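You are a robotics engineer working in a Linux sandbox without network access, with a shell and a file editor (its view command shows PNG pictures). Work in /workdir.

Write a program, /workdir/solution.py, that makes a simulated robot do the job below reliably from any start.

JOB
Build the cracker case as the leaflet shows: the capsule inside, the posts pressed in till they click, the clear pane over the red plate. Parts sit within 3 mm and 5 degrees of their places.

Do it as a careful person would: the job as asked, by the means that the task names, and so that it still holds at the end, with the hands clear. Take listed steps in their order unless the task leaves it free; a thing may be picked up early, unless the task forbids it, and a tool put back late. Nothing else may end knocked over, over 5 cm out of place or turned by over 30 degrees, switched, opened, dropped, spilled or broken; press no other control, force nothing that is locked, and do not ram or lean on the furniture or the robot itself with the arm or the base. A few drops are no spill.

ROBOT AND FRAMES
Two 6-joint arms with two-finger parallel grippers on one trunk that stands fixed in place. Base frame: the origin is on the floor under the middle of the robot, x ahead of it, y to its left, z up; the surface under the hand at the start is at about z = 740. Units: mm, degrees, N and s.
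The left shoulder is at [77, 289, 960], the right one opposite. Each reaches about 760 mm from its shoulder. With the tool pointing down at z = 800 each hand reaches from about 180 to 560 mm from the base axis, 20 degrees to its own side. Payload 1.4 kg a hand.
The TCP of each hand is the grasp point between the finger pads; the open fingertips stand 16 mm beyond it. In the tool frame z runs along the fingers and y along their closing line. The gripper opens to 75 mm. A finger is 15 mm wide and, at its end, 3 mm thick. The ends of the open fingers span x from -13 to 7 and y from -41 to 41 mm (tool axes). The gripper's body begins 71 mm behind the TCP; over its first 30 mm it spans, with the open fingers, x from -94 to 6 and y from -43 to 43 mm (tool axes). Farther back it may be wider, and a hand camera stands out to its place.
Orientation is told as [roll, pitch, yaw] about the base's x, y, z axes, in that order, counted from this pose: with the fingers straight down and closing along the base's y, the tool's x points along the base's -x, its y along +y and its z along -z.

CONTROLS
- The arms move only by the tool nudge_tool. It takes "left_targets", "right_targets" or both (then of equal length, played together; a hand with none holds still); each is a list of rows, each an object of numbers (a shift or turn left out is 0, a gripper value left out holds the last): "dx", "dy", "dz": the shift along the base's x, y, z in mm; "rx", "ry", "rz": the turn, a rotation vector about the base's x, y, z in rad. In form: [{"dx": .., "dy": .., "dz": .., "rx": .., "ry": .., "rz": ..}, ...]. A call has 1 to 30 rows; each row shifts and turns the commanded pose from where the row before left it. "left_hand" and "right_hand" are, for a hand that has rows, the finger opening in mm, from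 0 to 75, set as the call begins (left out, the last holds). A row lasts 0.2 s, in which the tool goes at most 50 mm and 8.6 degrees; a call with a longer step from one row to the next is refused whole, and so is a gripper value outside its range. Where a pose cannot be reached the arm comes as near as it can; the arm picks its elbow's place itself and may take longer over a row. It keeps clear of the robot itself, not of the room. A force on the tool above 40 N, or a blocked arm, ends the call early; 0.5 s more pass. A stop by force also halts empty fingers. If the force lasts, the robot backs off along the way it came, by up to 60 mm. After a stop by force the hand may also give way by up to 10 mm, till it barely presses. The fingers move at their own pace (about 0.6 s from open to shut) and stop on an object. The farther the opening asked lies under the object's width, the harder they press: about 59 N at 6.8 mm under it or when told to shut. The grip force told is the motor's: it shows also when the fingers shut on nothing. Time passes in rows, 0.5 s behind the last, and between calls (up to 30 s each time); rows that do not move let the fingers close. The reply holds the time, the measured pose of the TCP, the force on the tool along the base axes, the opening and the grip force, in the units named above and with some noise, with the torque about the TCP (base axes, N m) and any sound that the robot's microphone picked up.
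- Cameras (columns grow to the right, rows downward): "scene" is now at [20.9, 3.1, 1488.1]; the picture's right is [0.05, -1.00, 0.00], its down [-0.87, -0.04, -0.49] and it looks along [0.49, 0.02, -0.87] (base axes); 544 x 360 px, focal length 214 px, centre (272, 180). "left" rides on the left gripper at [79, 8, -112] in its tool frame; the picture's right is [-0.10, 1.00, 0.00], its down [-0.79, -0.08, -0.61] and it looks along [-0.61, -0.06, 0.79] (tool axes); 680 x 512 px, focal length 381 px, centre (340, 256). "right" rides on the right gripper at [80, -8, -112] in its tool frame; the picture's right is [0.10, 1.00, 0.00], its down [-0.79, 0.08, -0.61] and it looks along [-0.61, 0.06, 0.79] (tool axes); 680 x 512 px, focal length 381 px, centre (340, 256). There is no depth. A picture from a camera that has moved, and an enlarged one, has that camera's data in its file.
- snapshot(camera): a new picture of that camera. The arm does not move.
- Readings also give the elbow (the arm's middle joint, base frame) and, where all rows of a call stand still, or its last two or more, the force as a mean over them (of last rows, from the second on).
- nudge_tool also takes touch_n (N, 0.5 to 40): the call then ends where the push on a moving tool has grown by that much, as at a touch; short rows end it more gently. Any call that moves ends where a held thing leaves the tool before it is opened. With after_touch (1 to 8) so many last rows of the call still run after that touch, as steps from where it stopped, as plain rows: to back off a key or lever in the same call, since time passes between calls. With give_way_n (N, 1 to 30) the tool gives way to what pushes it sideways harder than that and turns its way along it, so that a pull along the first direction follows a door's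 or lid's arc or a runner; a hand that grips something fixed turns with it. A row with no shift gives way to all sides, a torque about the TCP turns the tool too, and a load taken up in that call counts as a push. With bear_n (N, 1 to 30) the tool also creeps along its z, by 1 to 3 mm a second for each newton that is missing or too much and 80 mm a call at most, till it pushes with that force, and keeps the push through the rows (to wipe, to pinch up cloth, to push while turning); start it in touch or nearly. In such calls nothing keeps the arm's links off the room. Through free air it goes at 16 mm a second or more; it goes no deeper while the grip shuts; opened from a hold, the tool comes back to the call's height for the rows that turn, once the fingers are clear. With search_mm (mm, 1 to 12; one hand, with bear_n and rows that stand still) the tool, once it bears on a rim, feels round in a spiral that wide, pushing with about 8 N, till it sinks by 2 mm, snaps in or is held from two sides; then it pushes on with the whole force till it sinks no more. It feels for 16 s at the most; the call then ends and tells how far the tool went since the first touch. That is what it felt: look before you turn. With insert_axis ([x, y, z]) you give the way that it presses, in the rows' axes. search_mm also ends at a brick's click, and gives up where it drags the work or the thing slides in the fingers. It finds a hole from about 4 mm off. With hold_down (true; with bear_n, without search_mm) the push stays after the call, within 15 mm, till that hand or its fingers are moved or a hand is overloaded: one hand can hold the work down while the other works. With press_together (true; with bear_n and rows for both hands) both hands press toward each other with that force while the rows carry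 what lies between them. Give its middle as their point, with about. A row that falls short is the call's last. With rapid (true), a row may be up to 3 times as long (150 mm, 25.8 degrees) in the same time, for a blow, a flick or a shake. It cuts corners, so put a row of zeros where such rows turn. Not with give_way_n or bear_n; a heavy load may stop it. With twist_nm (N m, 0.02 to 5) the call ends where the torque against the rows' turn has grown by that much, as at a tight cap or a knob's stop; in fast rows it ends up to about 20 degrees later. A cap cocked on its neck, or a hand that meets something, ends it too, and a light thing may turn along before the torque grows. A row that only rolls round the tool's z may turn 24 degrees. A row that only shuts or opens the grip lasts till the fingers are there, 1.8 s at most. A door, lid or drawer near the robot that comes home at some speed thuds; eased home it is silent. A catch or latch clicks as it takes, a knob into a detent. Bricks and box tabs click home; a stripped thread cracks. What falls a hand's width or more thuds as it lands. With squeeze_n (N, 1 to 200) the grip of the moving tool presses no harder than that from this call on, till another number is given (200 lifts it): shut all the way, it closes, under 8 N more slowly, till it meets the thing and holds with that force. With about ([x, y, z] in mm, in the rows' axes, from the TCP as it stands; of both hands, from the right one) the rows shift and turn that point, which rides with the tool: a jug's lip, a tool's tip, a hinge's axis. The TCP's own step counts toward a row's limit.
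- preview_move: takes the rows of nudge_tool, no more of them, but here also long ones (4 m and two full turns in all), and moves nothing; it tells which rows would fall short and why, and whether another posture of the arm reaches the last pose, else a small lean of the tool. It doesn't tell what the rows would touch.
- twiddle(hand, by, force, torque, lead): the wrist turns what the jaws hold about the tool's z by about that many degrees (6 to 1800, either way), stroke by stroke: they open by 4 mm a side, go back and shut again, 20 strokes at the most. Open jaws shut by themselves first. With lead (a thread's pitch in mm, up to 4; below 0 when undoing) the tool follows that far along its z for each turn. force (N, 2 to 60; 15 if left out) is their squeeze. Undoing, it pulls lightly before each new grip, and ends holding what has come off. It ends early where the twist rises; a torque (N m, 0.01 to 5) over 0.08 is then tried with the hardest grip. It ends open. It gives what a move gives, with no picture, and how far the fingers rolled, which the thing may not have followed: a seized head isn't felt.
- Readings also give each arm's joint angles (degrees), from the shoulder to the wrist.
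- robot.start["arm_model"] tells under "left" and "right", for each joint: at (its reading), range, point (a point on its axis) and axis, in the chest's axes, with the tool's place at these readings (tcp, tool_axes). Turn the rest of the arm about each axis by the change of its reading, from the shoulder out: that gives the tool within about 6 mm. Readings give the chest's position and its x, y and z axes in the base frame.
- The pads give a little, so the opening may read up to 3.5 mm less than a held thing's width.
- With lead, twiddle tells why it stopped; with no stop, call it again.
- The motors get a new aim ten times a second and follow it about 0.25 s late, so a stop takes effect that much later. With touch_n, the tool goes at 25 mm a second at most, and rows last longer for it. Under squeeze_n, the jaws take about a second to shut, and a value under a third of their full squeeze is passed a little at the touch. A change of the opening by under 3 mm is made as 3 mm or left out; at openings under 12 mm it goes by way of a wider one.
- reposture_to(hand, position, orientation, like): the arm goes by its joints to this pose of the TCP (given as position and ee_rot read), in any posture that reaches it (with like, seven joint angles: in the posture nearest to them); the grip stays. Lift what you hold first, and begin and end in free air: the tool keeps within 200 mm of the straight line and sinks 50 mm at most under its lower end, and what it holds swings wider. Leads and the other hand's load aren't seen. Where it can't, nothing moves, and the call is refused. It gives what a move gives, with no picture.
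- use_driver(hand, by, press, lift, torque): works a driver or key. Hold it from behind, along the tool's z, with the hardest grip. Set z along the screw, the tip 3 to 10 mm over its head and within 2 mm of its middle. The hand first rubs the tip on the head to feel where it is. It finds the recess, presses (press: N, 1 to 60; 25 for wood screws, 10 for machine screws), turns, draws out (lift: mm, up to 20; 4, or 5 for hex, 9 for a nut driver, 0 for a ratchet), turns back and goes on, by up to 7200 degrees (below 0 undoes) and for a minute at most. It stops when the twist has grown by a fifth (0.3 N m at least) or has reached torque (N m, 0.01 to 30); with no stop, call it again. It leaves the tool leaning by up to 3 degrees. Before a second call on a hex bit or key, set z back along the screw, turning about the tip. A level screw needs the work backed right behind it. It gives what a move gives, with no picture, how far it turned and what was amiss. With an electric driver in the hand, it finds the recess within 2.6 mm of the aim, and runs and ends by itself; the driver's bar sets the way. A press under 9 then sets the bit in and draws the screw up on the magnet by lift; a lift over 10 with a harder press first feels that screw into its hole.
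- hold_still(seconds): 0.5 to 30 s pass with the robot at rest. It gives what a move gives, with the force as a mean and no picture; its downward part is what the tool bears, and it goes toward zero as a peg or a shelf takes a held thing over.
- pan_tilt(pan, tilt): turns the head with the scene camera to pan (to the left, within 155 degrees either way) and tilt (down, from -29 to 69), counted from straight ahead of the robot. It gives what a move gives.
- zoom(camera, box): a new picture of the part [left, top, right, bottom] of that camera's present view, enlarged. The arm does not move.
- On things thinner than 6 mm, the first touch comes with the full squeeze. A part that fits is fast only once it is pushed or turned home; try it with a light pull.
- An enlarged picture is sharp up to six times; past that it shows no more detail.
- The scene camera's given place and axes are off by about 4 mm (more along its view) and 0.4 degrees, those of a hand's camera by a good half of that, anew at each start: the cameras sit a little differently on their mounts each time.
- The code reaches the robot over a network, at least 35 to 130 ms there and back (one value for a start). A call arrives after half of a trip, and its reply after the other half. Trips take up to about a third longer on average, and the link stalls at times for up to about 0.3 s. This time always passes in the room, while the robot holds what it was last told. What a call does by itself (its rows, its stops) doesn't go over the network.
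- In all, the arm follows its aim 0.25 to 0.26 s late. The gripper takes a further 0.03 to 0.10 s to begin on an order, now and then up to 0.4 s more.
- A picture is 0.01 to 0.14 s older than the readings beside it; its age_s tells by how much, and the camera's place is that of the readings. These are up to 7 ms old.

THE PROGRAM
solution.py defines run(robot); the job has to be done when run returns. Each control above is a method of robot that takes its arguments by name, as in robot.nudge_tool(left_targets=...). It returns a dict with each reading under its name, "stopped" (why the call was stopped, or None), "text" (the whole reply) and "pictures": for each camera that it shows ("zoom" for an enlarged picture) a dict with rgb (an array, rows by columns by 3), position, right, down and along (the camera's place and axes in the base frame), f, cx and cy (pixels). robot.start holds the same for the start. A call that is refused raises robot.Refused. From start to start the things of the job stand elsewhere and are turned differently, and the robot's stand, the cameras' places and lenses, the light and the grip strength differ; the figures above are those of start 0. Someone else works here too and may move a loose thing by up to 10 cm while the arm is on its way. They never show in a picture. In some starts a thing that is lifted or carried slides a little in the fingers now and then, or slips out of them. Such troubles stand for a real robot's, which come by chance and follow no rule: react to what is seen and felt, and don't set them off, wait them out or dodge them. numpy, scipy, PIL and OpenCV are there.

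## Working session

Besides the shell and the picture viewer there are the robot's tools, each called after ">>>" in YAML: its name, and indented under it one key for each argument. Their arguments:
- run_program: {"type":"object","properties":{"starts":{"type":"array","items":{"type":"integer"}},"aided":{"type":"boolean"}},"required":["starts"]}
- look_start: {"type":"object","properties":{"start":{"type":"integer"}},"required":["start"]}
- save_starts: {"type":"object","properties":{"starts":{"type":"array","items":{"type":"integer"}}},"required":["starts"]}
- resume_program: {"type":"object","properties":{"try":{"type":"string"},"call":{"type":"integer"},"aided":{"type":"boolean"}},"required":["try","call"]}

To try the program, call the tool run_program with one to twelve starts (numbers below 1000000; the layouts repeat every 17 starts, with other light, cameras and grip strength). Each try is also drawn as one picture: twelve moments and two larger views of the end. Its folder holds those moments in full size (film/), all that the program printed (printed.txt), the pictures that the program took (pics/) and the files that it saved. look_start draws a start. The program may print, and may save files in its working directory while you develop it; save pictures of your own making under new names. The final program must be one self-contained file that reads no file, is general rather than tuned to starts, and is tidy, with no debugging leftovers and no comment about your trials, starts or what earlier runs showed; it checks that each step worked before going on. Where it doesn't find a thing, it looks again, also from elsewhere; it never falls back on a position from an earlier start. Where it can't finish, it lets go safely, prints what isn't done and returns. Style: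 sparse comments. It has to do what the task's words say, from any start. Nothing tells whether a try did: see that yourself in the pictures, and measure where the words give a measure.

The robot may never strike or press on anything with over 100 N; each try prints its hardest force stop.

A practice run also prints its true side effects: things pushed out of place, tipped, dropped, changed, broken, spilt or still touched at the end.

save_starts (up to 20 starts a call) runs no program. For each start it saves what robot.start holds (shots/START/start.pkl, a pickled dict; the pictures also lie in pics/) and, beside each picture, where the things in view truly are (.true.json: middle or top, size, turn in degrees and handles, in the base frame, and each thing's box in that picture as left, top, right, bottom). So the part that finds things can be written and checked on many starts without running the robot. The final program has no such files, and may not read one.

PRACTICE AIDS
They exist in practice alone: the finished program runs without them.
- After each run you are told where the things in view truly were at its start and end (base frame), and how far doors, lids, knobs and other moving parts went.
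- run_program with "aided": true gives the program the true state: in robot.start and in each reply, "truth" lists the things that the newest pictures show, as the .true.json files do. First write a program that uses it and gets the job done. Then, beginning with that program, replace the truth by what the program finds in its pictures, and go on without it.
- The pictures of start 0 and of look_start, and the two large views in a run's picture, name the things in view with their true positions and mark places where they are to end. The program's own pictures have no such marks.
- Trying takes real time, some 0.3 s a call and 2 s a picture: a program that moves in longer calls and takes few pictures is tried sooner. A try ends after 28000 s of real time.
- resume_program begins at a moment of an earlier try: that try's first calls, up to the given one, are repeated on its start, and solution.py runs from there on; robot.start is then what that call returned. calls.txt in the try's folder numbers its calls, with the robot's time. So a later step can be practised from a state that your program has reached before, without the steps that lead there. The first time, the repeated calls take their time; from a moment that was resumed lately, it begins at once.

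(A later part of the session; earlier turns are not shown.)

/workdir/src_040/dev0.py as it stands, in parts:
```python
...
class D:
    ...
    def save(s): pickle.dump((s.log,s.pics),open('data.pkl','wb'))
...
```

```bash
cd /workdir && cp solution.py final_045.py && rm -rf src_045 && cp -r src src_045 && sed -n 1173,1915p solution.py
```

```text
# ---------------------------------------------------------------- looking and moving

STANDING = (0.4, 0.4, 0.1, 0.03, 0.03, 0.15)
PUSHED = (2.5, 2.5, 0.1, 0.05, 0.05, 1.2)
SLID = (1.2, 0, 1.2, 0, 1.2, 0)
FOUND = (6, 6, 0.3, 0.05, 0.05, 3.5)
FLOPPED = (1, 0.4, 0.2, 1.3, 0.05, 0.4)
LEANING = (2, 2, 1.5, 9, 9, 3)


class Bench:
    """The table, the things on it, and the ways to look at them and move about them."""

    def __init__(self, robot):
        self.robot = robot
        self.arms = Arm('left', robot), Arm('right', robot)
        self.lenses = {name: dict(picture) for name, picture in robot.start['pictures'].items()}
        self.head, self.edge = Node(np.eye(4)), 0.0
        self.fixtures = BODY + [(shift(500, 0, TABLE), (300, 600, 160))]
        self.plinth = Node(shift(z=TABLE + PLINTH_HEIGHT), shape=PLINTH, name='the plinth')
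        self.capsule, self.frame, self.lid, self.holder, self.rack = (
            Node(shift(z=TABLE), shape=shape, name=name) for shape, name in
            ((CAPSULE, 'the capsule'), (FRAME, 'the top frame'), (LID, 'the lid'), (POST_HOLDER, 'the post holder'),
             (PANE_HOLDER, 'the pane holder')))
        self.posts = [Node(shift(x, 0, 22), (0.3, 0.3, 0.3, 0.5, 0.5, 1.5), self.holder, POST, 'a post') for x in POST_SLOTS]
        self.panes = [Node(shift(0, y, 10), (1.5, 0.4, 0.2, 1, 0.05, 0.4), self.rack, shape, name) for y, (shape, name) in
                      zip(PANE_SLOTS, [(BLUE_PANE, 'a blue pane'), (CLEAR_PANE, 'the clear pane')] + [(BLUE_PANE, 'a blue pane')] * 2)]
        self.things, self.lost, self.mishaps = [], [], 0

    def other(self, arm):
        return self.arms[arm is self.arms[0]]

    def group(self, base):
        return [thing for thing in self.things if base in thing.chain()]

    @property
    def bases(self):
        return [thing for thing in self.things if thing.parent is None]

    @property
    def standing(self):
        return [thing for thing in self.things if thing.chain()[-1] in self.bases]

    @property
    def scene(self):
        return self.things + [limb for arm in self.arms for limb in arm.limbs]

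    def whim(self, count):
        """Chance costs, so that a step that has failed is tried in another way."""
        return np.random.default_rng(self.mishaps).random(count) * min(self.mishaps, 2)

    # -- looking

    def picture(self, arm=None, points=None, margin=12):
        """A picture from a hand's camera or the head's, enlarged on the points."""
        name, camera = (arm.name, arm.camera) if arm else ('scene', self.head)
        lens, picture = View(self.lenses[name], camera), None
        if points is not None:
            pixels = np.clip(lens.project(points), 0, lens.size)
            half = lens.size / 2 * max(((np.ptp(pixels, axis=0) + 2 * margin) / lens.size).max(), 1 / 6)
            if half[0] < 0.42 * lens.size[0]:
                middle = np.clip((pixels.min(0) + pixels.max(0)) / 2, half, lens.size - half)
                window = [int(v) for v in np.r_[middle - half, middle + half]]
                picture = self.robot.zoom(camera=name, box=window)['pictures']['zoom']
        if picture is None:
            picture = self.robot.snapshot(camera=name)['pictures'][name]
        if arm:
            arm.place(camera_pose(picture) @ inv(arm.camera.T))
        return View(picture, camera)

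    def match(self, views, arms, search, slack):
        """Fits the hands and all things to the views, after the things in search are loosened by slack."""
        for base in self.bases:
            base.loosen(STANDING)
        for thing in self.things:
            if thing.parent:
                thing.loosen((0.08, 0.05))
        for thing in search:
            if thing.parent:
                thing.loosen(np.multiply(SLID, slack), inv(thing.T))
            else:
                thing.loosen(np.multiply(PUSHED, slack))
        self.head.loosen((0.1, 0.01))
        rough = [([view], self.standing, view.camera.parent) for view in views if view.camera.parent]
        rough += [(views, self.group(thing), thing) for thing in search]
        rough += [([view for view in views if view.camera is arm.camera], [arm.held], arm.jaws) for arm in arms if arm.held]
        nodes = self.things + [arm.hand for arm in arms] + [arm.jaws for arm in arms if arm.held]
        nodes += [self.head] * any(view.camera is self.head for view in views)
        return fit(views, self.things, self.scene, nodes, rough)

    def look(self, subjects, cameras, search=(), needed=0.45):
        """Measures the subjects with these cameras (arms, or None for the head's); keeps nothing if they don't match.

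        The things in search may have moved; a held one is also sought lower, since it may slide in the fingers.
        """
        views = [self.picture(arm, None if arm else self.corners(subjects)) for arm in cameras]
        arms = [arm for arm in self.arms if arm.held or arm in cameras]
        nodes = self.things + [node for arm in self.arms for node in (arm.hand, arm.jaws)] + [self.head]

        def state():
            return [(node.T, node.cov) for node in nodes]

        def restore(saved):
            for node, (T, cov) in zip(nodes, saved):
                node.T, node.cov = T, cov

        before, outcomes = state(), []
        held = [arm.held for arm in arms if arm.held in search]
        for slack, sag in ((1, 0), (3.5, 0), (2, 6), (2, 12), (2, 18), (2, 24)):
            restore(before)
            for part in held:
                part.T = part.T @ shift(z=-sag)
            match = self.match(views, arms, search, slack)
            height = min([match.weakest(part, [(0, 0, 1)]) for part in held], default=1)
            weakest = min([height] + [match.weakest(thing) for thing in search if not thing.parent])
            shares = [min(match.share(thing), 0.2 + weakest) for thing in subjects]
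            outcomes.append((sum(shares) + height - 0.01 * slack - 0.1 * (sag > 0), shares, match, state()))
            firm = all(min(height, match.share(part)) > 0.72 for part in held)
            if not search or (firm and (slack > 1 or min(shares, default=1) > 0.76)):
                break
        _, shares, match, after = max(outcomes, key=lambda outcome: outcome[0])
        if min(shares, default=1) < needed:
            restore(before)
            raise Failed(subjects[np.argmin(shares)].name + ' is not seen where it was')
        restore(after)
        for arm in arms:
            if match.share(camera=arm.camera) > 0.4 or arm.held in subjects:
                arm.learn()
        return match

    def corners(self, things):
        return np.vstack([apply(thing.pose, outline(thing.shape)[:, :3]) for thing in things])

    def locate(self, base, chart, known):
        """Moves a thing to where its colours and edges match the chart best, if they match well."""
        group, before, outcomes = self.group(base), base.T, []
        heights = {before[2, 3]}
        if base in self.lost:
            heights |= {TABLE, self.plinth.at[2], self.frame.at[2] + 20 if self.frame.parent else TABLE}
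        for z in heights:
            base.T = raised(before, z - before[2, 3])
            starts = chart.search(base, group, known) + [(0.55, before)] * (known and base not in self.lost)
            if [thing.shape for thing in group] == [PANE_HOLDER, CLEAR_PANE]:
                # With so little colour left, the holder has to be found by its edges.
                starts += [(0.4, step @ before) for step in shift(*grid(range(-96, 97, 16), range(-96, 97, 16)))]
            for score, pose in starts:
                base.put(pose, FOUND)
                match = fit([chart.view], group, self.scene if known else group, [base], [([chart.view], group, base)])
                found, total = match.tally(base)
                share = (found + 1.8 * (pose is not before)) / (total + 3)
                outcomes.append((score + 2 * share, score, share, base.T))
        _, score, share, pose = max(outcomes, key=lambda outcome: outcome[0])
        good = min(score, share) > 0.28 and score + share > 0.95 + 0.3 * (base in self.lost)
        base.put(pose if good else before, FOUND)
        return good

    def charts(self, missing):
        """Charts of the table: from the head at three angles, then from each hand."""
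        for pan, tilt in ((0, 56), (12, 50), (-12, 62)):
            self.robot.pan_tilt(pan=pan, tilt=tilt)
            self.lenses['scene'] = self.robot.snapshot(camera='scene')['pictures']['scene']
            self.head.put(camera_pose(self.lenses['scene']), (4, 0.4))
            yield Chart(self.picture(None, box((170, 900), (-470, 470), (TABLE, TABLE + 20))))
        for arm in sorted(self.arms, key=lambda arm: -arm.side * missing[0].at[1]):
            if self.overlook(arm, missing[0].at if self.edge else np.array([450, 200 * arm.side, TABLE]), 20):
                chart = Chart(self.picture(arm))
                self.park(arm)
                yield chart

    def survey(self):
        """Finds all that stands on the table, from more than one place if need be."""
        for arm in self.arms:
            self.park(arm)
        known, first = bool(self.edge), None
        self.things = self.things or [self.plinth, self.capsule, self.frame, self.lid, self.holder, self.rack] + self.posts + self.panes
        bases = [base for base in self.bases if any(thing.shape.marks for thing in self.group(base))]
        missing = list(bases)
        for chart in self.charts(missing):
            first = first or chart
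            missing[:] = [base for base in missing if not self.locate(base, chart, known)]
            if not missing:
                break
        else:
            raise Failed(missing[0].name + ' is not found')
        self.lost = []
        if not known:
            self.edge, self.fixtures = first.front_edge(), BODY + [TABLE_TOP] + first.papers()
        bases.sort(key=lambda base: base.at[1])
        batches = [bases[k:k + 2] for k in range(0, len(bases), 2)]
        views = [self.picture(None, self.corners([t for base in batch for t in self.group(base)]), 5) for batch in batches]
        rough = [([view], self.group(base), base) for view, batch in zip(views, batches) for base in batch]
        fit(views, self.things, self.scene, self.things + [self.head], rough)
        for base in bases:
            base.loosen((0.7, 0.7, 0.2, 0.05, 0.05, 0.3))

    # -- moving

    def boxes(self, *but):
        return [b for thing in self.standing if thing not in but for b in boxes_of(thing)]

    def balls(self, arm, q, opening=None):
        load = [(arm.load, arm.held.shape)] if arm.held else []
        return arm_balls(arm.side, q, round(arm.width if opening is None else opening), load)

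    def obstacles(self, arm, *but):
        other = self.other(arm)
        return Obstacles(self.fixtures + self.boxes(*but), self.balls(other, joints(other.side, other.hand.pose)))

    def travel(self, arm, pose, opening=None):
        """Takes the hand round all obstacles to a pose."""
        obstacles = self.obstacles(arm)
        start, goal = np.clip(joints(arm.side, np.array([arm.hand.pose, pose])), *RANGE.T)
        if apart(links(arm.side, goal)[6], pose)[0] > 10:
            raise Failed('a place is out of reach')
        wide = max(arm.width, opening or 0)
        route = find_route(start, goal, lambda q: obstacles.clearance(self.balls(arm, q, wide)))
        arm.sweep([arm.reading_for(T) for T in links(arm.side, route)[6]], 5.0 if arm.held else 6.5, opening=opening)

    def park(self, arm):
        q = np.array([50 * arm.side, -8, 100, 80, 0, 0.0])
        if np.abs(arm.q - q).max() > 10:
            self.travel(arm, links(arm.side, q)[6])

    def overlook(self, arm, target, slant, square_to=(0, 0, 0), busy=()):
        """Aims a hand's camera at a target, at about that slant from straight down; tells whether it can.

        It looks square to a direction if it can, and keeps clear of the balls busy, or else of the other arm.
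        """
        other, sight = self.other(arm), np.array([-0.31, 0, 0.95])
        yaw, tilt, roll, distance = grid(range(0, 360, 15), slant - 18 + np.arange(-24, 25, 12), range(-75, 76, 25), (230, 280, 340, 420))
        tools = pointing(yaw, tilt)
        tools[:, :3, :3] = tools[:, :3, :3] @ Rotation.from_rotvec(roll[:, None] * sight, degrees=True).as_matrix()
        sights = apply(tools, [sight])[:, 0]
        tools[:, :3, 3] = target - sights * distance[:, None] - apply(tools, [arm.camera.T[:3, 3]])[:, 0]
        q = joints(arm.side, tools)
        cost = (strain(q) + 3 * (sights @ square_to) ** 2 + ((tilt + 18 - slant) / 22) ** 2 + (roll / 70) ** 2
                + np.abs(distance - 420 + 3 * slant) / 200 + np.abs(q - arm.q).max(1) / 150 + self.whim(len(q)))
        use = np.argsort(cost)[:800]
        blocker = arm_balls(other.side, joints(other.side, other.hand.pose), 0)
        balls = self.balls(arm, q[use])
        room = Obstacles(self.fixtures + self.boxes(), busy if len(busy) else blocker).clearance(balls, 70.0)
        lines = target - sights[use, None] * distance[use, None, None] * np.linspace(0.35, 1, 6)[:, None]
        hidden = -Obstacles([], blocker).clearance(np.concatenate([lines, 0 * lines[..., :1]], -1), 0.0)
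        cost = cost[use] + crowding(room - 22) + np.minimum(hidden / 10, 4) - Obstacles(BODY).clearance(balls, 60.0) / 6
        k = use[cost.argmin()]
        if np.isfinite(cost.min()):
            self.travel(arm, tools[k])
        return np.isfinite(cost.min())

    def watch(self, worker, pose, end):
        """The cameras for a task at a pose: the worker's, and the other arm's, brought to look along the pose's y.

        That arm keeps clear of the worker's way to the pose end; if it can't, the head's camera stands in.
        """
        way = np.array([worker.hand.pose, *between(worker.hand.pose, end, 3)])
        busy = self.balls(worker, joints(worker.side, way)).reshape(-1, 4)
        arm = self.other(worker)
        return [worker, arm if self.overlook(arm, pose[:3, 3], 60, pose[:3, 0], busy) else None]

    def room(self, arm, part, tools, opening):
        obstacles = Obstacles(self.fixtures + self.boxes(part))
        return crowding(obstacles.clearance(arm_balls(arm.side, joints(arm.side, tools), opening)))

    def dragging(self, base, goal, holds, opening):
        """The cost of dragging a thing to a pose, for each arm and each of these holds on it."""
        obstacles = Obstacles(self.fixtures + self.boxes(*self.group(base)))
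        tools = np.array([raised(base.pose, 42), base.pose, *between(base.pose, goal, 6)])[:, None] @ holds
        costs = []
        for arm in self.arms:
            q = joints(arm.side, tools)
            cost = strain(q[[0, 1, -1]]).sum(0)
            use = np.isfinite(cost)
            cost[use] += 2 * crowding(obstacles.clearance(arm_balls(arm.side, q[:, use], opening)).min(0) - 10)
            costs.append(cost)
        return np.array(costs)

    def putting(self, arm, part, places, grasps):
< truncated lines 278-441 >
...       bearing = arm.push(path[-1], point, (0, 0, -force))
        arm.play(np.vstack([path, path[-1] + np.linspace(0, 1, int(force / 4) + 2)[1:, None] * bearing]))
        return path[-1], point

    def release(self, arm, place):
        """Lets go of the held part in its place."""
        part, kind = arm.held, KINDS[arm.held.shape]
        arm.held, part.parent = None, self.plinth
        part.put(place, kind.play)
        arm.play([arm.q + arm.bias] * 2)
        arm.grip(kind.width + 14, 3)
        arm.line(raised(arm.hand.pose, kind.lift), 8)

    def confirm(self, part, place, cameras, near=3.0):
        """Checks that a part sits in its place."""
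        try:
            self.look([part, self.plinth], cameras)
        except Failed:
            if part not in self.panes:
                self.lose(part, part.at[2])
            raise
        if np.greater(apart(place, part.T), (near, 4)).any():
            raise Failed(part.name + ' does not sit in its place')
        self.placed.append(part)

    def lose(self, part, z):
        pose = flat(*part.at[:2], z, yaw_of(part.pose))
        part.parent = None
        part.put(pose, FOUND)
        self.lost.append(part)

    def set_capsule(self):
        arm, place = self.take([self.capsule], [CAPSULE_PLACE])
        self.enter(arm, place, self.bring(arm, place, 7), 7, 2)
        self.release(arm, place)
        self.confirm(self.capsule, place, [arm])

    def bring(self, arm, place, depth, watched=False):
        """Carries the held part over its place; returns the cameras that see it there."""
        self.travel(arm, self.hand_for(arm, raised(place, depth + 20)))
        cameras = [arm]
        if watched:
            below = arm.held.at - (0, 0, arm.held.shape.radius - 60)
            cameras = self.watch(arm, flat(*below, yaw_of(arm.hand.pose)), self.hand_for(arm, place))
        self.plinth.loosen(PUSHED)
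        self.measure(arm, cameras)
        return cameras

    def enter(self, arm, place, cameras, depth, force):
        """Lines the held part up over a hole and lowers it till it has gone in."""
        part, point = arm.held, (0, 0, arm.held.shape.corners[:, 2].min())
        for aside in ((0, 0), (0, 0), (1.5, 0), (-1.5, 0), (0, 1.5), (0, -1.5)):
            self.line_up(arm, shift(*aside, depth + 6) @ place, point, 1.1, cameras)
            seat = self.lower(arm, place, force)
            height = (inv(self.plinth.pose) @ part.pose)[2, 3] - place[2, 3]
            if height < depth * 0.55:
                return seat
            arm.line(raised(arm.hand.pose, 8), free=False)
        raise Failed(part.name + ' does not go in')

    def left_over(self, parts, places):
        """The parts that aren't in place yet, and the places that are still empty."""
        done = [part.T[:3, 3] for part in parts if part in self.placed]
        return ([part for part in parts if part not in self.placed],
                [place for place in places if all(np.linalg.norm(place[:3, 3] - at) > 40 for at in done)])

    def set_post(self):
        arm, place = self.take(self.posts, POST_PLACES)
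        cameras = self.bring(arm, place, TENON, True)
        try:
            seat, point = self.enter(arm, place, cameras, TENON, 4)
            for force in (17, 23, 29, 34):
                arm.play(seat + np.linspace(force - 6, force, 2)[:, None] * arm.push(seat, point, (0, 0, -1)))
        except Clicked:
            self.placed.append(arm.held)
            self.release(arm, place)
            self.look([], [arm])
        else:
            raise Failed('a post does not click')

    def set_pane(self, shape, places):
        arm, place = self.take([pane for pane in self.panes if pane.shape is shape], places)
        self.insert_pane(arm, place)

    def insert_pane(self, arm, place):
        """Rubs one lower corner along its post into the slot, swings the other end into its own, and lowers the pane."""
        pane = arm.held
        if pane.T[0, 0] < 0:
            pane.T = pane.T @ turn('z', 180)
            pane.cov = block_diag(*[np.diag([-1, -1, 1])] * 2) @ pane.cov @ block_diag(*[np.diag([-1, -1, 1])] * 2)
            place = place @ turn('z', 180)
        near, far, aside = np.array([PANE / 2, 0, 0]), np.array([-PANE / 2, 0, 0]), 0.0

        def slanted(x, depth, slant):
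            return place @ shift(x, aside, POST_HEIGHT - depth) @ turn('y', slant) @ shift(-PANE / 2)

        def angles(pose):
            return arm.reading_for(self.hand_for(arm, pose))

        def ends():
            pose = inv(place) @ self.measure(arm, cameras)
            return apply(pose, [near, far])

        self.travel(arm, self.hand_for(arm, slanted(54, -22, 7)))
        cameras = self.watch(arm, self.plinth.pose @ raised(place, POST_HEIGHT + 10), self.hand_for(arm, place))
        self.plinth.loosen(PUSHED)
        pane.loosen(SLID, inv(pane.T))
        ends()
        for _ in range(4):
            self.line_up(arm, slanted(54, 7, 7), near, 2.5, cameras)
            along, across = (self.plinth.pose @ place)[:3, :2].T
            corner, goal = apply(pane.pose, near), angles(slanted(66, 7, 7))
            press = arm.lead(goal - arm.q) + arm.push(goal, corner, 0.5 * along)
            wave = np.interp(np.arange(1, 22), (0, 2, 5, 9, 13, 18, 21), (0, 0.55, -0.8, 1.05, -1.3, 1.3, 0))
            arm.play(np.vstack([np.linspace(arm.told, goal + press, 4)[1:],
                                goal + press + wave[:, None] * arm.push(goal, corner, across)]))
            x, y, _ = ends()[0]
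            if 61.6 < x < 66 and abs(y) < 5.5:
                break
            aside -= 2.5 * np.sign(y)
            arm.line(shift(*-10 * along) @ arm.hand.pose, free=False)
        else:
            raise Failed(pane.name + ' does not find its slot')
        aside = 0.5 * y
        for depth, width in ((19, 0), (19, 0.35), (21, 0.5), (23, 0.6), (25, 0.7)):
            goal = angles(slanted(65, depth, 4))
            goal += arm.lead(goal - arm.q) + arm.push(goal, corner, 0.5 * along)
            wave = np.interp(np.arange(1, 14 if width else 2), (0, 3, 9, 13), (0, 1, -1, 0))
            arm.play(np.vstack([np.linspace(arm.told, goal, 3 if width else 6)[1:],
                                goal + wave[:, None] * arm.push(goal, corner, (0, 0, 0), (0, 0, width))]))
            first, second = ends()
            if second[2] < POST_HEIGHT - 3.5 and abs(second[1] - first[1]) < 3.5:
                break
        else:
            raise Failed(pane.name + ' does not find its second slot')
        arm.line(self.hand_for(arm, raised(place, POST_HEIGHT - 30)), 4, free=False)
        if np.abs(ends()[:, 1]).max() > 5.5:
            raise Failed(pane.name + ' has left its slots')
        arm.line(self.hand_for(arm, raised(place, 10)), 8, free=False)
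        for force in (2, 4, 6):
            self.lower(arm, place, force)
            _, y, height = np.abs(ends()).max(0)
            if height < 4:
                break
        if y > 6 or height > 10:
            raise Failed(pane.name + ' does not go down')
        self.release(arm, place)
        self.confirm(pane, place, cameras)

    def set_cover(self, part, place, depth):
        arm, place = self.take([part], [place])
        cameras = self.bring(arm, place, depth, True)
        self.enter(arm, place, cameras, depth, 2)
        self.release(arm, place)
        self.confirm(part, place, cameras, 2.2)

    def slide(self, arm, base, goal, drag):
        """Drags a thing that the hand grips over the table to a pose."""
        hold, point = inv(base.pose) @ arm.hand.pose, base.at.copy()
        way = (goal - base.pose)[:3, 3]
        distance, angle = apart(base.pose, goal)
        poses = between(base.pose, goal, int(max(distance / 40, angle / 15)) + 1)
        lead = arm.push(arm.q, point, drag * way / max(distance, 30)) + arm.lead(arm.reading_for(goal @ hold) - arm.q)
        for pose in [*poses, goal, goal]:
            path = arm.path_to(pose @ hold, 6)
            arm.play(path + lead)
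            base.T = arm.hand.pose @ inv(hold)
            lead = lead + 0.6 * np.clip(path[-1] - arm.q, -3, 3)
            distance, angle = apart(base.pose, goal)
            if distance < 5 and angle < 3:
                break
        arm.play([arm.q + 0.3 * lead] * 2)
        base.put(flat(*(arm.hand.pose @ inv(hold))[:2, 3], goal[2, 3], yaw_of(arm.hand.pose @ inv(hold))), FOUND)

    def plan_rack(self):
        return rack_place(self.rack, self.panes, self.boxes(*self.group(self.rack), *self.group(self.plinth), *self.posts), self.edge)

    def place_plinth(self):
        rack = self.plan_rack()
        blue, clear = ([rack @ pane.T for pane in self.panes if pane.shape is shape] for shape in (BLUE_PANE, CLEAR_PANE))
        jobs = [(KINDS[POST], [post.pose for post in self.posts], POST_PLACES), (KINDS[BLUE_PANE], blue, PANE_PLACES[1:]),
                (KINDS[CLEAR_PANE], clear, PANE_PLACES[:1]), (KINDS[FRAME], [self.frame.pose], [FRAME_PLACE]),
                (KINDS[LID], [self.lid.pose], [LID_PLACE])]
        grasps, tilts = ring_grasps()
        goal = work_place(self.plinth, jobs, self.boxes(*self.group(self.plinth)) + boxes_of(self.rack, rack), self.edge,
                          lambda pose: (tilts + self.dragging(self.plinth, pose, grasps, 70)).min())
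        if np.allclose(goal, self.plinth.pose):
            return
        cost = tilts + self.dragging(self.plinth, goal, grasps, 70)
        side, k = np.unravel_index(cost.argmin(), cost.shape)
        arm, grasp = self.arms[side], grasps[k]
        self.hover(arm, self.plinth, grasp, 44, 70)
        self.close_on(arm, self.plinth, grasp, 50, 6)
        self.slide(arm, self.plinth, goal, 4.5)
        arm.grip(70, 3)
        arm.line(raised(arm.hand.pose, 48), 8)
        self.look([self.plinth], [arm], search=[self.plinth])

    def draw_rack(self):
        """Draws the pane holder a little nearer by one of its panes, if they are hard to reach."""
        if self.rack_goal is None:
            self.rack_goal = self.plan_rack()
        goal, kind = self.rack_goal, KINDS[BLUE_PANE]
        if np.less(apart(goal, self.rack.pose), (8, 4)).all():
            return
        cost = np.array([self.dragging(self.rack, goal, pane.T @ kind.grasps, kind.opening) + kind.costs + abs(pane.T[1, 3]) / 100
                         + [self.room(arm, pane, pane.pose @ kind.grasps, kind.opening) for arm in self.arms] for pane in self.panes])
        n, side, k = np.unravel_index(cost.argmin(), cost.shape)
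        pane, arm, grasp = self.panes[n], self.arms[side], kind.grasps[k]
        if np.isfinite(cost.min()):
            self.hover(arm, pane, grasp, kind.lift, kind.opening)
            self.close_on(arm, pane, grasp, kind.width)
            self.slide(arm, self.rack, goal, 2.5)
            arm.grip(kind.opening, 3)
            arm.line(raised(arm.hand.pose, kind.lift), 8)
            for pane in self.panes:
                pane.loosen(FLOPPED)
            self.look([self.rack], [arm], search=[self.rack])

    def rise(self, arm):
        """Lifts the hand straight up till it is clear, with what it holds; an empty hand opens first."""
        part = arm.held
        if part and arm.width < KINDS[part.shape].width * 0.5 - 0.5:
            arm.held = None
            self.lose(part, self.taken_from[2, 3])
        if not arm.held and arm.opening < arm.width + 2:
            arm.grip(arm.width + 16)
        heights = np.arange(0, 170, 8.0)
        q = joints(arm.side, raised(arm.hand.pose, heights))
        room = np.minimum(self.obstacles(arm).clearance(self.balls(arm, q)), 12)
        room[1:][np.maximum.accumulate(leeway(q[1:]) < 0)] = -99
        if room.argmax():
            arm.line(raised(arm.hand.pose, heights[room.argmax()]), free=False)

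    def free_spot(self, arm):
        """A place on the table for the held part."""
        z = TABLE - arm.held.shape.corners[:, 2].min()
        places = flat(*grid(np.arange(self.edge + 70, 600, 25), range(-400, 401, 25), z, range(0, 360, 30)))
        q = joints(arm.side, np.array([places, raised(places, 45)]) @ inv(arm.load))
        obstacles = Obstacles([fixture for fixture in self.fixtures if fixture is not TABLE_TOP] + self.boxes())
        return places[np.argmin(strain(q).sum(0) + crowding(obstacles.clearance(self.balls(arm, q[0])) - 12))]

    def set_down(self, arm, place):
        kind, pose = KINDS[arm.held.shape], place @ inv(arm.load)
        self.travel(arm, raised(pose, kind.lift))
        arm.approach(raised(pose, kind.lift - 10))
        arm.line(pose, 4, free=False)
        arm.held.attach(None, FOUND)
        arm.held = None
        arm.grip(kind.opening)
        arm.line(raised(arm.hand.pose, kind.lift), 8)

    def withdraw(self):
        """Takes the hands clear; a held part goes back to where it came from, or else onto the table."""
        for arm in sorted(self.arms, key=lambda arm: arm.held is not None):
            for failures in range(3):
                try:
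                    arm.resync()
                    self.rise(arm)
                    if arm.held:
                        self.set_down(arm, self.free_spot(arm) if failures else self.taken_from)
                    self.park(arm)
                    break
                except self.troubles as reason:
                    print('While withdrawing:', reason)

    def attempt(self, step, *arguments):
        """Does a step; after a mishap it frees the hands, looks at the whole table again and tries anew."""
        count = len(self.placed)
        for self.mishaps in range(TRIES):
            try:
                for arm in self.arms * bool(self.mishaps):
                    arm.resync()
                    self.rise(arm)
                if self.mishaps or not self.edge:
                    self.survey()
                if len(self.placed) == count:
                    step(*arguments)
                return True
            except self.troubles as reason:
                print('Mishap:', reason)
        return False

    def build(self):
        """Goes through the leaflet's steps; returns those that aren't done."""
        steps = [('the capsule', self.set_capsule), (None, self.place_plinth)]
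        steps += [('a post', self.set_post)] * 4 + [(None, self.draw_rack)]
        steps += [('a blue pane', self.set_pane, BLUE_PANE, PANE_PLACES[1:])] * 3
        steps += [('the clear pane', self.set_pane, CLEAR_PANE, PANE_PLACES[:1]),
                  ('the top frame', self.set_cover, self.frame, FRAME_PLACE, SKIRT),
                  ('the lid', self.set_cover, self.lid, LID_PLACE, PLUG)]
        for arm in self.arms:
            arm.resync()
        while steps and (self.attempt(*steps[0][1:]) or not steps[0][0]):
            steps.pop(0)
        return [name for name, *_ in steps if name]


def run(robot):
    job = Job(robot)
    missing = job.build()
    job.withdraw()
    print('Not done: ' + ', '.join(missing) if missing else 'The cracker case is built.')
```

```bash
cd /workdir && awk '$2>470 && $2<740' runs/045_start244/calls.txt | awk '{printf "%s:%s:%s ", $1,$2,substr($4,1,6)}' | fold -w 200; echo; ls runs/045_start244/pics | grep png | tr '\n' ' ' | fold -w 200 | tail -12; cat mk.sh lg.sh sm.sh
```

```text
253:472.8:nudge_ 254:472.9:snapsh 255:473.0:snapsh 256:475.2:nudge_ 257:475.4:snapsh 258:475.5:snapsh 259:477.7:nudge_ 260:477.8:snapsh 261:477.9:snapsh 262:481.5:nudge_ 263:483.5:nudge_ 264:483.6:sna
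psh 265:483.8:snapsh 266:487.9:nudge_ 267:489.3:nudge_ 268:491.3:nudge_ 269:491.5:snapsh 270:491.6:snapsh 271:497.3:nudge_ 272:501.9:nudge_ 273:501.9:snapsh 274:504.4:nudge_ 275:504.5:snapsh 276:507.3
:nudge_ 277:508.9:nudge_ 278:510.9:nudge_ 279:516.5:nudge_ 280:520.9:nudge_ 281:521.0:snapsh 282:521.1:snapsh 283:524.6:nudge_ 284:524.8:snapsh 285:524.9:snapsh 286:529.7:nudge_ 287:529.8:snapsh 288:5
30.0:snapsh 289:534.9:nudge_ 290:535.0:snapsh 291:535.1:snapsh 292:541.6:nudge_ 293:541.7:snapsh 294:541.8:snapsh 295:544.5:nudge_ 296:546.7:nudge_ 297:546.9:snapsh 298:547.0:snapsh 299:555.1:nudge_ 3
00:555.2:snapsh 301:555.4:snapsh 302:557.6:nudge_ 303:559.8:nudge_ 304:559.9:snapsh 305:560.1:snapsh 306:568.6:nudge_ 307:569.0:snapsh 308:569.1:snapsh 309:571.8:nudge_ 310:574.3:nudge_ 311:574.4:snap
sh 312:574.6:snapsh 313:579.7:nudge_ 314:579.8:snapsh 315:579.9:snapsh 316:588.3:nudge_ 317:588.4:snapsh 318:588.5:snapsh 319:591.3:nudge_ 320:592.1:repost 321:593.8:nudge_ 322:594.6:repost 323:596.6:
nudge_ 324:600.9:nudge_ 325:607.6:nudge_ 326:608.5:nudge_ 327:609.6:pan_ti 328:609.7:snapsh 329:609.8:zoom 330:611.8:zoom 331:611.9:zoom 332:619.1:nudge_ 333:623.6:nudge_ 334:623.8:snapsh 335:623.9:sn
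apsh 336:627.7:nudge_ 337:627.9:snapsh 338:628.0:snapsh 339:631.0:nudge_ 340:631.1:snapsh 341:631.3:snapsh 342:639.6:nudge_ 343:639.7:snapsh 344:639.8:snapsh 345:642.2:nudge_ 346:644.5:nudge_ 347:644.
6:snapsh 348:644.7:snapsh 349:651.7:nudge_ 350:651.8:snapsh 351:652.0:snapsh 352:654.3:nudge_ 353:656.7:nudge_ 354:656.8:snapsh 355:657.0:snapsh 356:662.0:nudge_ 357:662.2:snapsh 358:662.3:snapsh 359:
665.5:nudge_ 360:665.7:snapsh 361:665.8:snapsh 362:672.3:nudge_ 363:672.4:snapsh 364:672.6:snapsh 365:675.4:nudge_ 366:675.6:snapsh 367:675.7:snapsh 368:680.4:nudge_ 369:680.5:snapsh 370:680.6:snapsh 
371:683.7:nudge_ 372:683.9:snapsh 373:684.0:snapsh 374:688.6:nudge_ 375:690.9:nudge_ 376:691.0:snapsh 377:691.1:snapsh 378:694.0:nudge_ 379:694.1:snapsh 380:694.2:snapsh 381:696.7:nudge_ 382:698.2:nud
ge_ 383:700.2:nudge_ 384:700.3:snapsh 385:700.5:snapsh 386:707.7:nudge_ 387:708.5:nudge_ 388:711.4:nudge_ 389:711.5:snapsh 390:713.3:nudge_ 391:713.5:snapsh 392:715.9:nudge_ 393:717.8:nudge_ 394:719.7
:nudge_ 395:725.4:nudge_ 396:731.7:nudge_ 397:731.8:snapsh 398:732.0:snapsh 399:735.4:nudge_ 400:735.5:snapsh 401:735.6:snapsh 402:739.2:nudge_ 403:739.3:snapsh 404:739.5:snapsh 
7_right.png 105_right.png 106_left.png 109_right.png 110_left.png 112_right.png 113_left.png 120_right.png 124_left.png 132_left.png 133_right.png 136_left.png 137_right.png 139_left.png 140_right.png
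 147_left.png 151_right.png 159_right.png 160_left.png 162_right.png 163_left.png 166_right.png 167_left.png 169_right.png 170_left.png 172_right.png 173_left.png 180_right.png 184_right.png 196_right
.png 198_right.png 206_right.png 207_left.png 209_right.png 210_left.png 212_right.png 213_left.png 216_right.png 217_left.png 219_right.png 220_left.png 222_right.png 223_left.png 226_right.png 227_l
eft.png 231_right.png 232_left.png 236_right.png 244_right.png 245_left.png 247_right.png 248_left.png 250_right.png 251_left.png 253_right.png 254_left.png 256_right.png 257_left.png 259_right.png 26
0_left.png 264_right.png 265_left.png 269_right.png 270_left.png 275_left.png 277_left.png 284_left.png 285_right.png 288_left.png 289_right.png 291_left.png 292_right.png 294_left.png 295_right.png 2
97_left.png 298_right.png 300_left.png 301_right.png 304_left.png 305_right.png 310_left.png 311_right.png 314_right.png 316_right.png 323_right.png 324_left.png 326_right.png 327_left.png 329_right.p
ng 330_left.png 332_right.png 333_left.png 335_right.png 336_left.png 340_right.png 341_left.png 343_right.png 344_left.png 347_right.png 348_left.png 350_right.png 351_left.png 355_right.png 356_left
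.png 358_right.png 359_left.png 361_right.png 362_left.png 373_scene.png 374_zoom.png 375_zoom.png 376_zoom.png 379_right.png 380_left.png 382_right.png 383_left.png 385_right.png 386_left.png 388_rig
ht.png 389_left.png 393_right.png 394_left.png 396_right.png 397_left.png 400_right.png 401_left.png 403_right.png 404_left.png 406_right.png 407_left.png 409_right.png 410_left.png 412_right.png 413_
left.png 416_right.png 417_left.png 419_right.png 420_left.png 423_right.png 424_left.png 426_right.png 427_left.png 431_right.png 432_left.png 436_left.png 438_left.png 445_left.png 446_right.png 448
_left.png 449_right.png 451_left.png 452_right.png 454_left.png 455_right.png 457_left.png 458_right.png 463_left.png 464_right.png 468_left.png 475_scene.png 476_zoom.png 477_zoom.png 479_left.png 48
1_left.png 488_left.png 489_right.png 491_left.png 492_right.png 494_left.png 495_right.png 497_left.png 498_right.png 500_left.png 501_right.png 507_left.png 508_right.png #!/bin/sh
cd /workdir; cat src/[a-h]_*.py src/z_dev.py ${1:-ex.py} > solution.py; python3 -m py_compile solution.py && (python3 -m pyflakes solution.py 2>/dev/null | head)
#!/bin/sh
awk -F'[][]' -v a=$2 -v b=$3 '$2>=a && $2<=b' runs/*$1/log.txt | grep -v "locate" | cut -c1-${4:-150}
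#!/bin/sh
# summary of unusual events in runs
for d in "$@"; do echo "== $d"; grep -h "FAILED\|RESYNC\|HELD\|LOST\|  \* \|WEAK" $d/log.txt | cut -c1-190; grep -h "placed the top\|placed the lid" $d/log.txt | cut -c1-70 | tr '\n' ' '; echo "line_ups $(grep -c line_up $d/log.txt) entered $(grep -c entered $d/log.txt) ends $(grep -c ends $d/log.txt) press $(grep -c press $d/log.txt)"; done
```

```bash
cd /workdir && ./mk.sh full.py && cat full.py | head -30 && wc -l solution.py
```

```text
_run = run
def run(robot):
    _run(Spy(robot))
    pickle.dump(LOG, open('log.pkl', 'wb'))
2043 solution.py
```

>>> run_program:
  starts: [244,163,165]

```text
start 244: the program ran to its end; ended at 704 s after 385 calls; force stops 0; side effects: none; picture: runs/046_start244/film.png
truly, at the start (base frame, mm): case plinth middle [435.0, 135.0, 755.0], turned 177.0 degrees; blue pane middle [580.0, -180.0, 814.0], turned -101.0 degrees; blue pane middle [448.0, -154.0, 814.0], turned -101.0 degrees; blue pane middle [536.0, -171.0, 814.0], turned -101.0 degrees; clear pane middle [492.0, -163.0, 814.0], turned -101.0 degrees; drying capsule middle [553.0, -37.0, 756.0], turned -91.0 degrees; top frame middle [382.0, 351.0, 750.0], turned -97.0 degrees; case lid middle [560.0, 411.0, 758.0], turned 174.0 degrees; slotted post middle [325.0, -7.0, 820.0], turned -82.0 degrees; slotted post middle [332.0, -58.0, 820.0], turned -82.0 degrees; slotted post middle [339.0, -110.0, 820.0], turned -82.0 degrees; slotted post middle [346.0, -161.0, 820.0], turned -82.0 degrees; white cracker box left lid wing middle [335.0, -417.0, 741.0], turned to 0.0 degrees (shut 90.0, open 0.0); white cracker box left back ear middle [325.0, -521.0, 741.0], turned to 0.0 degrees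 (shut 90.0, open 0.0); white cracker box lid middle [445.0, -420.0, 741.0], turned to 0.0 degrees (shut 90.0, open 0.0); white cracker box back wall middle [445.0, -521.0, 741.0], turned to -0.0 degrees (shut 90.0, open 0.0)
truly, at the end (base frame, mm): case plinth middle [463.0, 55.0, 755.0], turned -165.0 degrees; blue pane middle [396.0, 37.0, 828.0], turned -75.0 degrees; top frame middle [464.0, 54.0, 892.0], turned -75.0 degrees; case lid middle [465.0, 54.0, 914.0], turned 105.0 degrees; slotted post middle [378.0, 104.0, 822.0], turned 15.0 degrees; slotted post middle [414.0, -31.0, 822.0], turned -165.0 degrees; white cracker box left back ear middle [325.0, -521.0, 741.0], turned to 0.0 degrees (shut 90.0, open 0.0); white cracker box left lid wing middle [335.0, -417.0, 741.0], turned to 0.0 degrees (shut 90.0, open 0.0); white cracker box left side middle [324.0, -627.0, 741.0], turned to 0.0 degrees (shut 90.0, open 0.0); white cracker box back wall middle [445.0, -521.0, 741.0], turned to -0.0 degrees (shut 90.0, open 0.0); white cracker box lid middle [445.0, -420.0, 741.0], turned to 0.0 degrees (shut 90.0, open 0.0); white cracker box left front ear middle [324.0, -734.0, 741.0], turned to -0.0 degrees (shut 90.0, open 0.0); white cracker box middle [445.0, -627.0, 741.0], turned 0.0 degrees; white cracker box lid flap middle [445.0, -324.0, 741.0], turned to 0.0 degrees (shut 90.0, open 0.0)
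truly, parts that move: white cracker box left lid wing turns from 90 (shut) to 0 (open) degrees: 0 at the start, 0 to 0 on the way, 0 at the end; white cracker box left back ear turns from 90 (shut) to 0 (open) degrees: 0 at the start, 0 to 0 on the way, 0 at the end; white cracker box lid turns from 90 (shut) to 0 (open) degrees: 0 at the start, 0 to 0 on the way, 0 at the end; white cracker box back wall turns from 90 (shut) to 0 (open) degrees: -0 at the start, -0 to -0 on the way, -0 at the end; white cracker box left side turns from 90 (shut) to 0 (open) degrees: 0 at the start, 0 to 0 on the way, 0 at the end; white cracker box lid flap turns from 90 (shut) to 0 (open) degrees: 0 at the start, 0 to 0 on the way, 0 at the end; white cracker box right lid wing turns from 90 (shut) to 0 (open) degrees: 0 at the start, 0 to 0 on the way, 0 at the end; white cracker box left front ear turns from 90 (shut) to 0 (open) degrees: -0 at the start, -0 to -0 on the way, -0 at the end
The cracker case is built.

start 163: the program ran to its end; ended at 664 s after 381 calls; force stops 0; side effects: none; picture: runs/046_start163/film.png
truly, at the start (base frame, mm): case plinth middle [548.0, -128.0, 755.0], turned -6.0 degrees; blue pane middle [622.0, -342.0, 814.0], turned -64.0 degrees; blue pane middle [501.0, -402.0, 814.0], turned -64.0 degrees; blue pane middle [582.0, -362.0, 814.0], turned -64.0 degrees; clear pane middle [542.0, -382.0, 814.0], turned -64.0 degrees; drying capsule middle [378.0, -81.0, 756.0], turned -67.0 degrees; top frame middle [435.0, 172.0, 750.0], turned -168.0 degrees; case lid middle [630.0, 95.0, 758.0], turned 156.0 degrees; slotted post middle [373.0, -261.0, 820.0], turned -88.0 degrees; slotted post middle [375.0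, -313.0, 820.0], turned -88.0 degrees; slotted post middle [377.0, -365.0, 820.0], turned -88.0 degrees; slotted post middle [379.0, -417.0, 820.0], turned -88.0 degrees; post holder middle [376.0, -339.0, 751.0], turned -88.0 degrees; pane holder middle [562.0, -372.0, 757.0], turned -64.0 degrees; white cracker box lid flap middle [495.0, -524.0, 741.0], turned to 0.0 degrees (shut 90.0, open 0.0); white cracker box left lid wing middle [385.0, -617.0, 741.0], turned to 0.0 degrees (shut 90.0, open 0.0)
truly, at the end (base frame, mm): case plinth middle [406.0, -122.0, 755.0], turned -9.0 degrees; blue pane middle [475.0, -131.0, 828.0], turned 81.0 degrees; blue pane middle [336.0, -110.0, 828.0], turned 81.0 degrees; clear pane middle [394.0, -190.0, 828.0], turned -9.0 degrees; drying capsule middle [406.0, -121.0, 780.0], turned -109.0 degrees; top frame middle [406.0, -120.0, 892.0], turned 171.0 degrees; case lid middle [407.0, -120.0, 914.0], turned 171.0 degrees; slotted post middle [326.0, -179.0, 822.0], turned 171.0 degrees; slotted post middle [464.0, -201.0, 822.0], turned -9.0 degrees; slotted post middle [348.0, -41.0, 822.0], turned 82.0 degrees; post holder middle [375.0, -339.0, 751.0], turned -88.0 degrees; white cracker box left lid wing middle [385.0, -617.0, 741.0], turned to 0.0 degrees (shut 90.0, open 0.0); white cracker box lid flap middle [495.0, -524.0, 741.0], turned to 0.0 degrees (shut 90.0, open 0.0); white cracker box left back ear middle [375.0, -721.0, 741.0], turned to 0.0 degrees (shut 90.0, open 0.0); pane holder middle [529.0, -388.0, 757.0], turned -55.0 degrees; white cracker box lid middle [495.0, -620.0, 741.0], turned to 0.0 degrees (shut 90.0, open 0.0)
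truly, parts that move: white cracker box lid flap turns from 90 (shut) to 0 (open) degrees: 0 at the start, 0 to 0 on the way, 0 at the end; white cracker box left lid wing turns from 90 (shut) to 0 (open) degrees: 0 at the start, 0 to 0 on the way, 0 at the end; white cracker box lid turns from 90 (shut) to 0 (open) degrees: 0 at the start, 0 to 0 on the way, 0 at the end; white cracker box left back ear turns from 90 (shut) to 0 (open) degrees: 0 at the start, 0 to 0 on the way, 0 at the end; white cracker box right lid wing turns from 90 (shut) to 0 (open) degrees: 0 at the start, 0 to 0 on the way, 0 at the end
Mishap: the top frame does not sit in its place
The cracker case is built.

start 165: the program ran to its end; ended at 633 s after 340 calls; force stops 0; side effects: none; picture: runs/046_start165/film.png
truly, at the start (base frame, mm): case plinth middle [544.0, -53.0, 755.0], turned 83.0 degrees; blue pane middle [592.0, -329.0, 814.0], turned -90.0 degrees; blue pane middle [457.0, -328.0, 814.0], turned -90.0 degrees; blue pane middle [547.0, -329.0, 814.0], turned -90.0 degrees; clear pane middle [502.0, -329.0, 814.0], turned -90.0 degrees; drying capsule middle [365.0, -122.0, 756.0], turned 170.0 degrees; top frame middle [432.0, 231.0, 750.0], turned -179.0 degrees; slotted post middle [353.0, -206.0, 820.0], turned -79.0 degrees; slotted post middle [363.0, -257.0, 820.0], turned -79.0 degrees; slotted post middle [373.0, -308.0, 820.0], turned -79.0 degrees; slotted post middle [382.0, -359.0, 820.0], turned -79.0 degrees; white cracker box left lid wing middle [385.0, -567.0, 741.0], turned to 0.0 degrees (shut 90.0, open 0.0); white cracker box left back ear middle [375.0, -671.0, 741.0], turned to 0.0 degrees (shut 90.0, open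 0.0); post holder middle [368.0, -282.0, 751.0], turned -79.0 degrees; white cracker box lid flap middle [495.0, -474.0, 741.0], turned to 0.0 degrees (shut 90.0, open 0.0); white cracker box lid middle [495.0, -570.0, 741.0], turned to 0.0 degrees (shut 90.0, open 0.0)
truly, at the end (base frame, mm): case plinth middle [403.0, -66.0, 755.0], turned 83.0 degrees; blue pane middle [332.0, -58.0, 828.0], turned 83.0 degrees; top frame middle [402.0, -67.0, 892.0], turned 173.0 degrees; case lid middle [403.0, -66.0, 914.0], turned -97.0 degrees; slotted post middle [324.0, -127.0, 822.0], turned 173.0 degrees; slotted post middle [341.0, 12.0, 822.0], turned -97.0 degrees; white cracker box left lid wing middle [385.0, -567.0, 741.0], turned to 0.0 degrees (shut 90.0, open 0.0); post holder middle [367.0, -282.0, 751.0], turned -79.0 degrees; white cracker box left back ear middle [375.0, -671.0, 741.0], turned to 0.0 degrees (shut 90.0, open 0.0); white cracker box lid flap middle [495.0, -474.0, 741.0], turned to 0.0 degrees (shut 90.0, open 0.0); white cracker box lid middle [495.0, -570.0, 741.0], turned to 0.0 degrees (shut 90.0, open 0.0); pane holder middle [515.0, -329.0, 757.0], turned -71.0 degrees
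truly, parts that move: white cracker box left lid wing turns from 90 (shut) to 0 (open) degrees: 0 at the start, 0 to 0 on the way, 0 at the end; white cracker box left back ear turns from 90 (shut) to 0 (open) degrees: 0 at the start, 0 to 0 on the way, 0 at the end; white cracker box lid flap turns from 90 (shut) to 0 (open) degrees: 0 at the start, 0 to 0 on the way, 0 at the end; white cracker box lid turns from 90 (shut) to 0 (open) degrees: 0 at the start, 0 to 0 on the way, 0 at the end; white cracker box right lid wing turns from 90 (shut) to 0 (open) degrees: 0 at the start, 0 to 0 on the way, 0 at the end
The cracker case is built.
```

```bash
cd /workdir && cp final_045.py solution.py; ./sm.sh runs/046_*; ./lg.sh 046_start244 505 590 170 | head -70
```

```text
== runs/046_start163
[127] WEAK a post 2 12 0.23
[127] WEAK a post 2 18 0.05
[127] WEAK a post 2 24 0.09
[252] WEAK a blue pane 1 0 0.46
[252] WEAK a blue pane 3.5 0 0.58
[252] WEAK a blue pane 2 12 0.45
[252] WEAK a blue pane 2 18 0.19
[252] WEAK a blue pane 2 24 0.05
[260] WEAK the clear pane 1 0 0.6
[260] WEAK the clear pane 3.5 0 0.6
[262] WEAK the clear pane 1 0 0.55
[262] WEAK the clear pane 3.5 0 0.55
[319] FAILED set_cover the top frame does not sit in its place
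[319] placed the top frame [-2.2  0.8 -1.5 -0.3  0.4  0.1] [350] placed the top frame [-0.4  0.7 -0.4 -0.2  0.2  0.3] [375] placed the lid [ 0.8 -1.1  0.8  0.2 -0.3  0.2] line_ups 24 entered 8 ends 20 press 4
== runs/046_start165
[54] WEAK a post 2 18 0.27
[54] WEAK a post 2 24 0.15
[169] WEAK a blue pane 2 24 0.07
[247] WEAK the clear pane 1 0 0.4
[247] WEAK the clear pane 3.5 0 0.11
[249] WEAK the clear pane 1 0 0.38
[249] WEAK the clear pane 3.5 0 0.36
[262] WEAK the clear pane 2 6 0.56
[262] WEAK the clear pane 2 12 0.41
[262] WEAK the clear pane 2 18 0.26
[262] WEAK the clear pane 2 24 0.22
[265] WEAK the clear pane 2 6 0.58
[265] WEAK the clear pane 2 12 0.43
[265] WEAK the clear pane 2 18 0.44
[265] WEAK the clear pane 2 24 0.26
[268] WEAK the clear pane 2 6 0.58
[268] WEAK the clear pane 2 12 0.45
[268] WEAK the clear pane 2 18 0.44
[268] WEAK the clear pane 2 24 0.29
[271] WEAK the clear pane 2 6 0.61
[271] WEAK the clear pane 2 12 0.39
[271] WEAK the clear pane 2 18 0.42
[271] WEAK the clear pane 2 24 0.26
[278] WEAK the clear pane 2 12 0.29
[278] WEAK the clear pane 2 18 0.32
[278] WEAK the clear pane 2 24 0.21
[310] RESYNC left [ 0.1  1.4 -1.5  0.5 -0.4 -0.2] [-0.  -0.6 -0.1 -0.5 -0.4  0.3]
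[308] placed the top frame [-0.4 -0.1 -0.  -0.   0.   0.5] [334] placed the lid [ 0.2  1.1  0.9 -0.   0.1  0.2] line_ups 21 entered 7 ends 21 press 4
== runs/046_start244
[53] WEAK a post 2 12 0.3
[53] WEAK a post 2 18 0.16
[53] WEAK a post 2 24 0.19
[56] WEAK a post 2 12 0.27
[56] WEAK a post 2 18 0.07
[56] WEAK a post 2 24 0.04
[59] WEAK a post 2 12 0.27
[59] WEAK a post 2 18 0.08
[59] WEAK a post 2 24 0.07
[79] WEAK a post 2 12 0.39
[79] WEAK a post 2 18 0.04
[79] WEAK a post 2 24 0.02
[100] WEAK a post 2 12 0.3
[100] WEAK a post 2 18 0.06
[100] WEAK a post 2 24 0.09
[103] WEAK a post 2 12 0.39
[103] WEAK a post 2 18 0.06
[103] WEAK a post 2 24 0.02
[106] WEAK a post 2 12 0.37
[106] WEAK a post 2 18 0.07
[106] WEAK a post 2 24 0.04
[109] WEAK a post 2 12 0.31
[109] WEAK a post 2 18 0.03
[109] WEAK a post 2 24 0.02
[112] WEAK a post 2 12 0.35
[112] WEAK a post 2 18 0.07
[112] WEAK a post 2 24 0.02
[135] WEAK a post 2 12 0.04
[135] WEAK a post 2 18 0.09
[135] WEAK a post 2 24 0.05
[138] WEAK a post 1 0 0.59
[138] WEAK a post 3.5 0 0.6
[138] WEAK a post 2 6 0.28
[138] WEAK a post 2 12 0.05
[138] WEAK a post 2 18 0.02
[138] WEAK a post 2 24 0.03
[141] WEAK a post 3.5 0 0.6
[141] WEAK a post 2 6 0.31
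[141] WEAK a post 2 12 0.05
[141] WEAK a post 2 18 0.03
[141] WEAK a post 2 24 0.03
[144] WEAK a post 2 6 0.26
[144] WEAK a post 2 12 0.05
[144] WEAK a post 2 18 0.08
[144] WEAK a post 2 24 0.06
[147] WEAK a post 3.5 0 0.35
[147] WEAK a post 2 6 0.26
[147] WEAK a post 2 12 0.03
[147] WEAK a post 2 18 0.06
[147] WEAK a post 2 24 0.03
[237] WEAK a blue pane 2 12 0.61
[237] WEAK a blue pane 2 18 0.47
[237] WEAK a blue pane 2 24 0.06
[247] WEAK a blue pane 1 0 0.52
[247] WEAK a blue pane 3.5 0 0.51
[252] RESYNC left [ 0.  -0.4  1.8 -2.1 -0.6  0.2] [ 0.1 -0.3 -0.1 -0.3 -0.3 -0.2]
[272] WEAK a blue pane 2 18 0.38
[272] WEAK a blue pane 2 24 0.1
[280] WEAK the clear pane 1 0 0.51
[280] WEAK the clear pane 3.5 0 0.41
[306] WEAK the clear pane 2 6 0.17
[306] WEAK the clear pane 2 12 0.55
[306] WEAK the clear pane 2 18 0.4
[306] WEAK the clear pane 2 24 0.19
[347] placed the top frame [-0.2  1.1  0.  -0.1  0.2  0.2] [379] placed the lid [ 0.7 -1.2  1.2  0.1 -0.1 -0.2] line_ups 32 entered 8 ends 21 press 4
```

```bash
cd /workdir && python3 - <<'E'
from PIL import Image
d='runs/045_start244/pics/'
names=['335_right','336_left','343_right','344_left','350_right','351_left','361_right','362_left']
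W,H=510,384
im=Image.new('RGB',(W*4,H*2))
for i,n in enumerate(names):
    im.paste(Image.open(d+n+'.png').resize((W,H)),((i//2)*W,(i%2)*H))
im.save('/tmp/m244.png')
E
```

```text
(no output)
```

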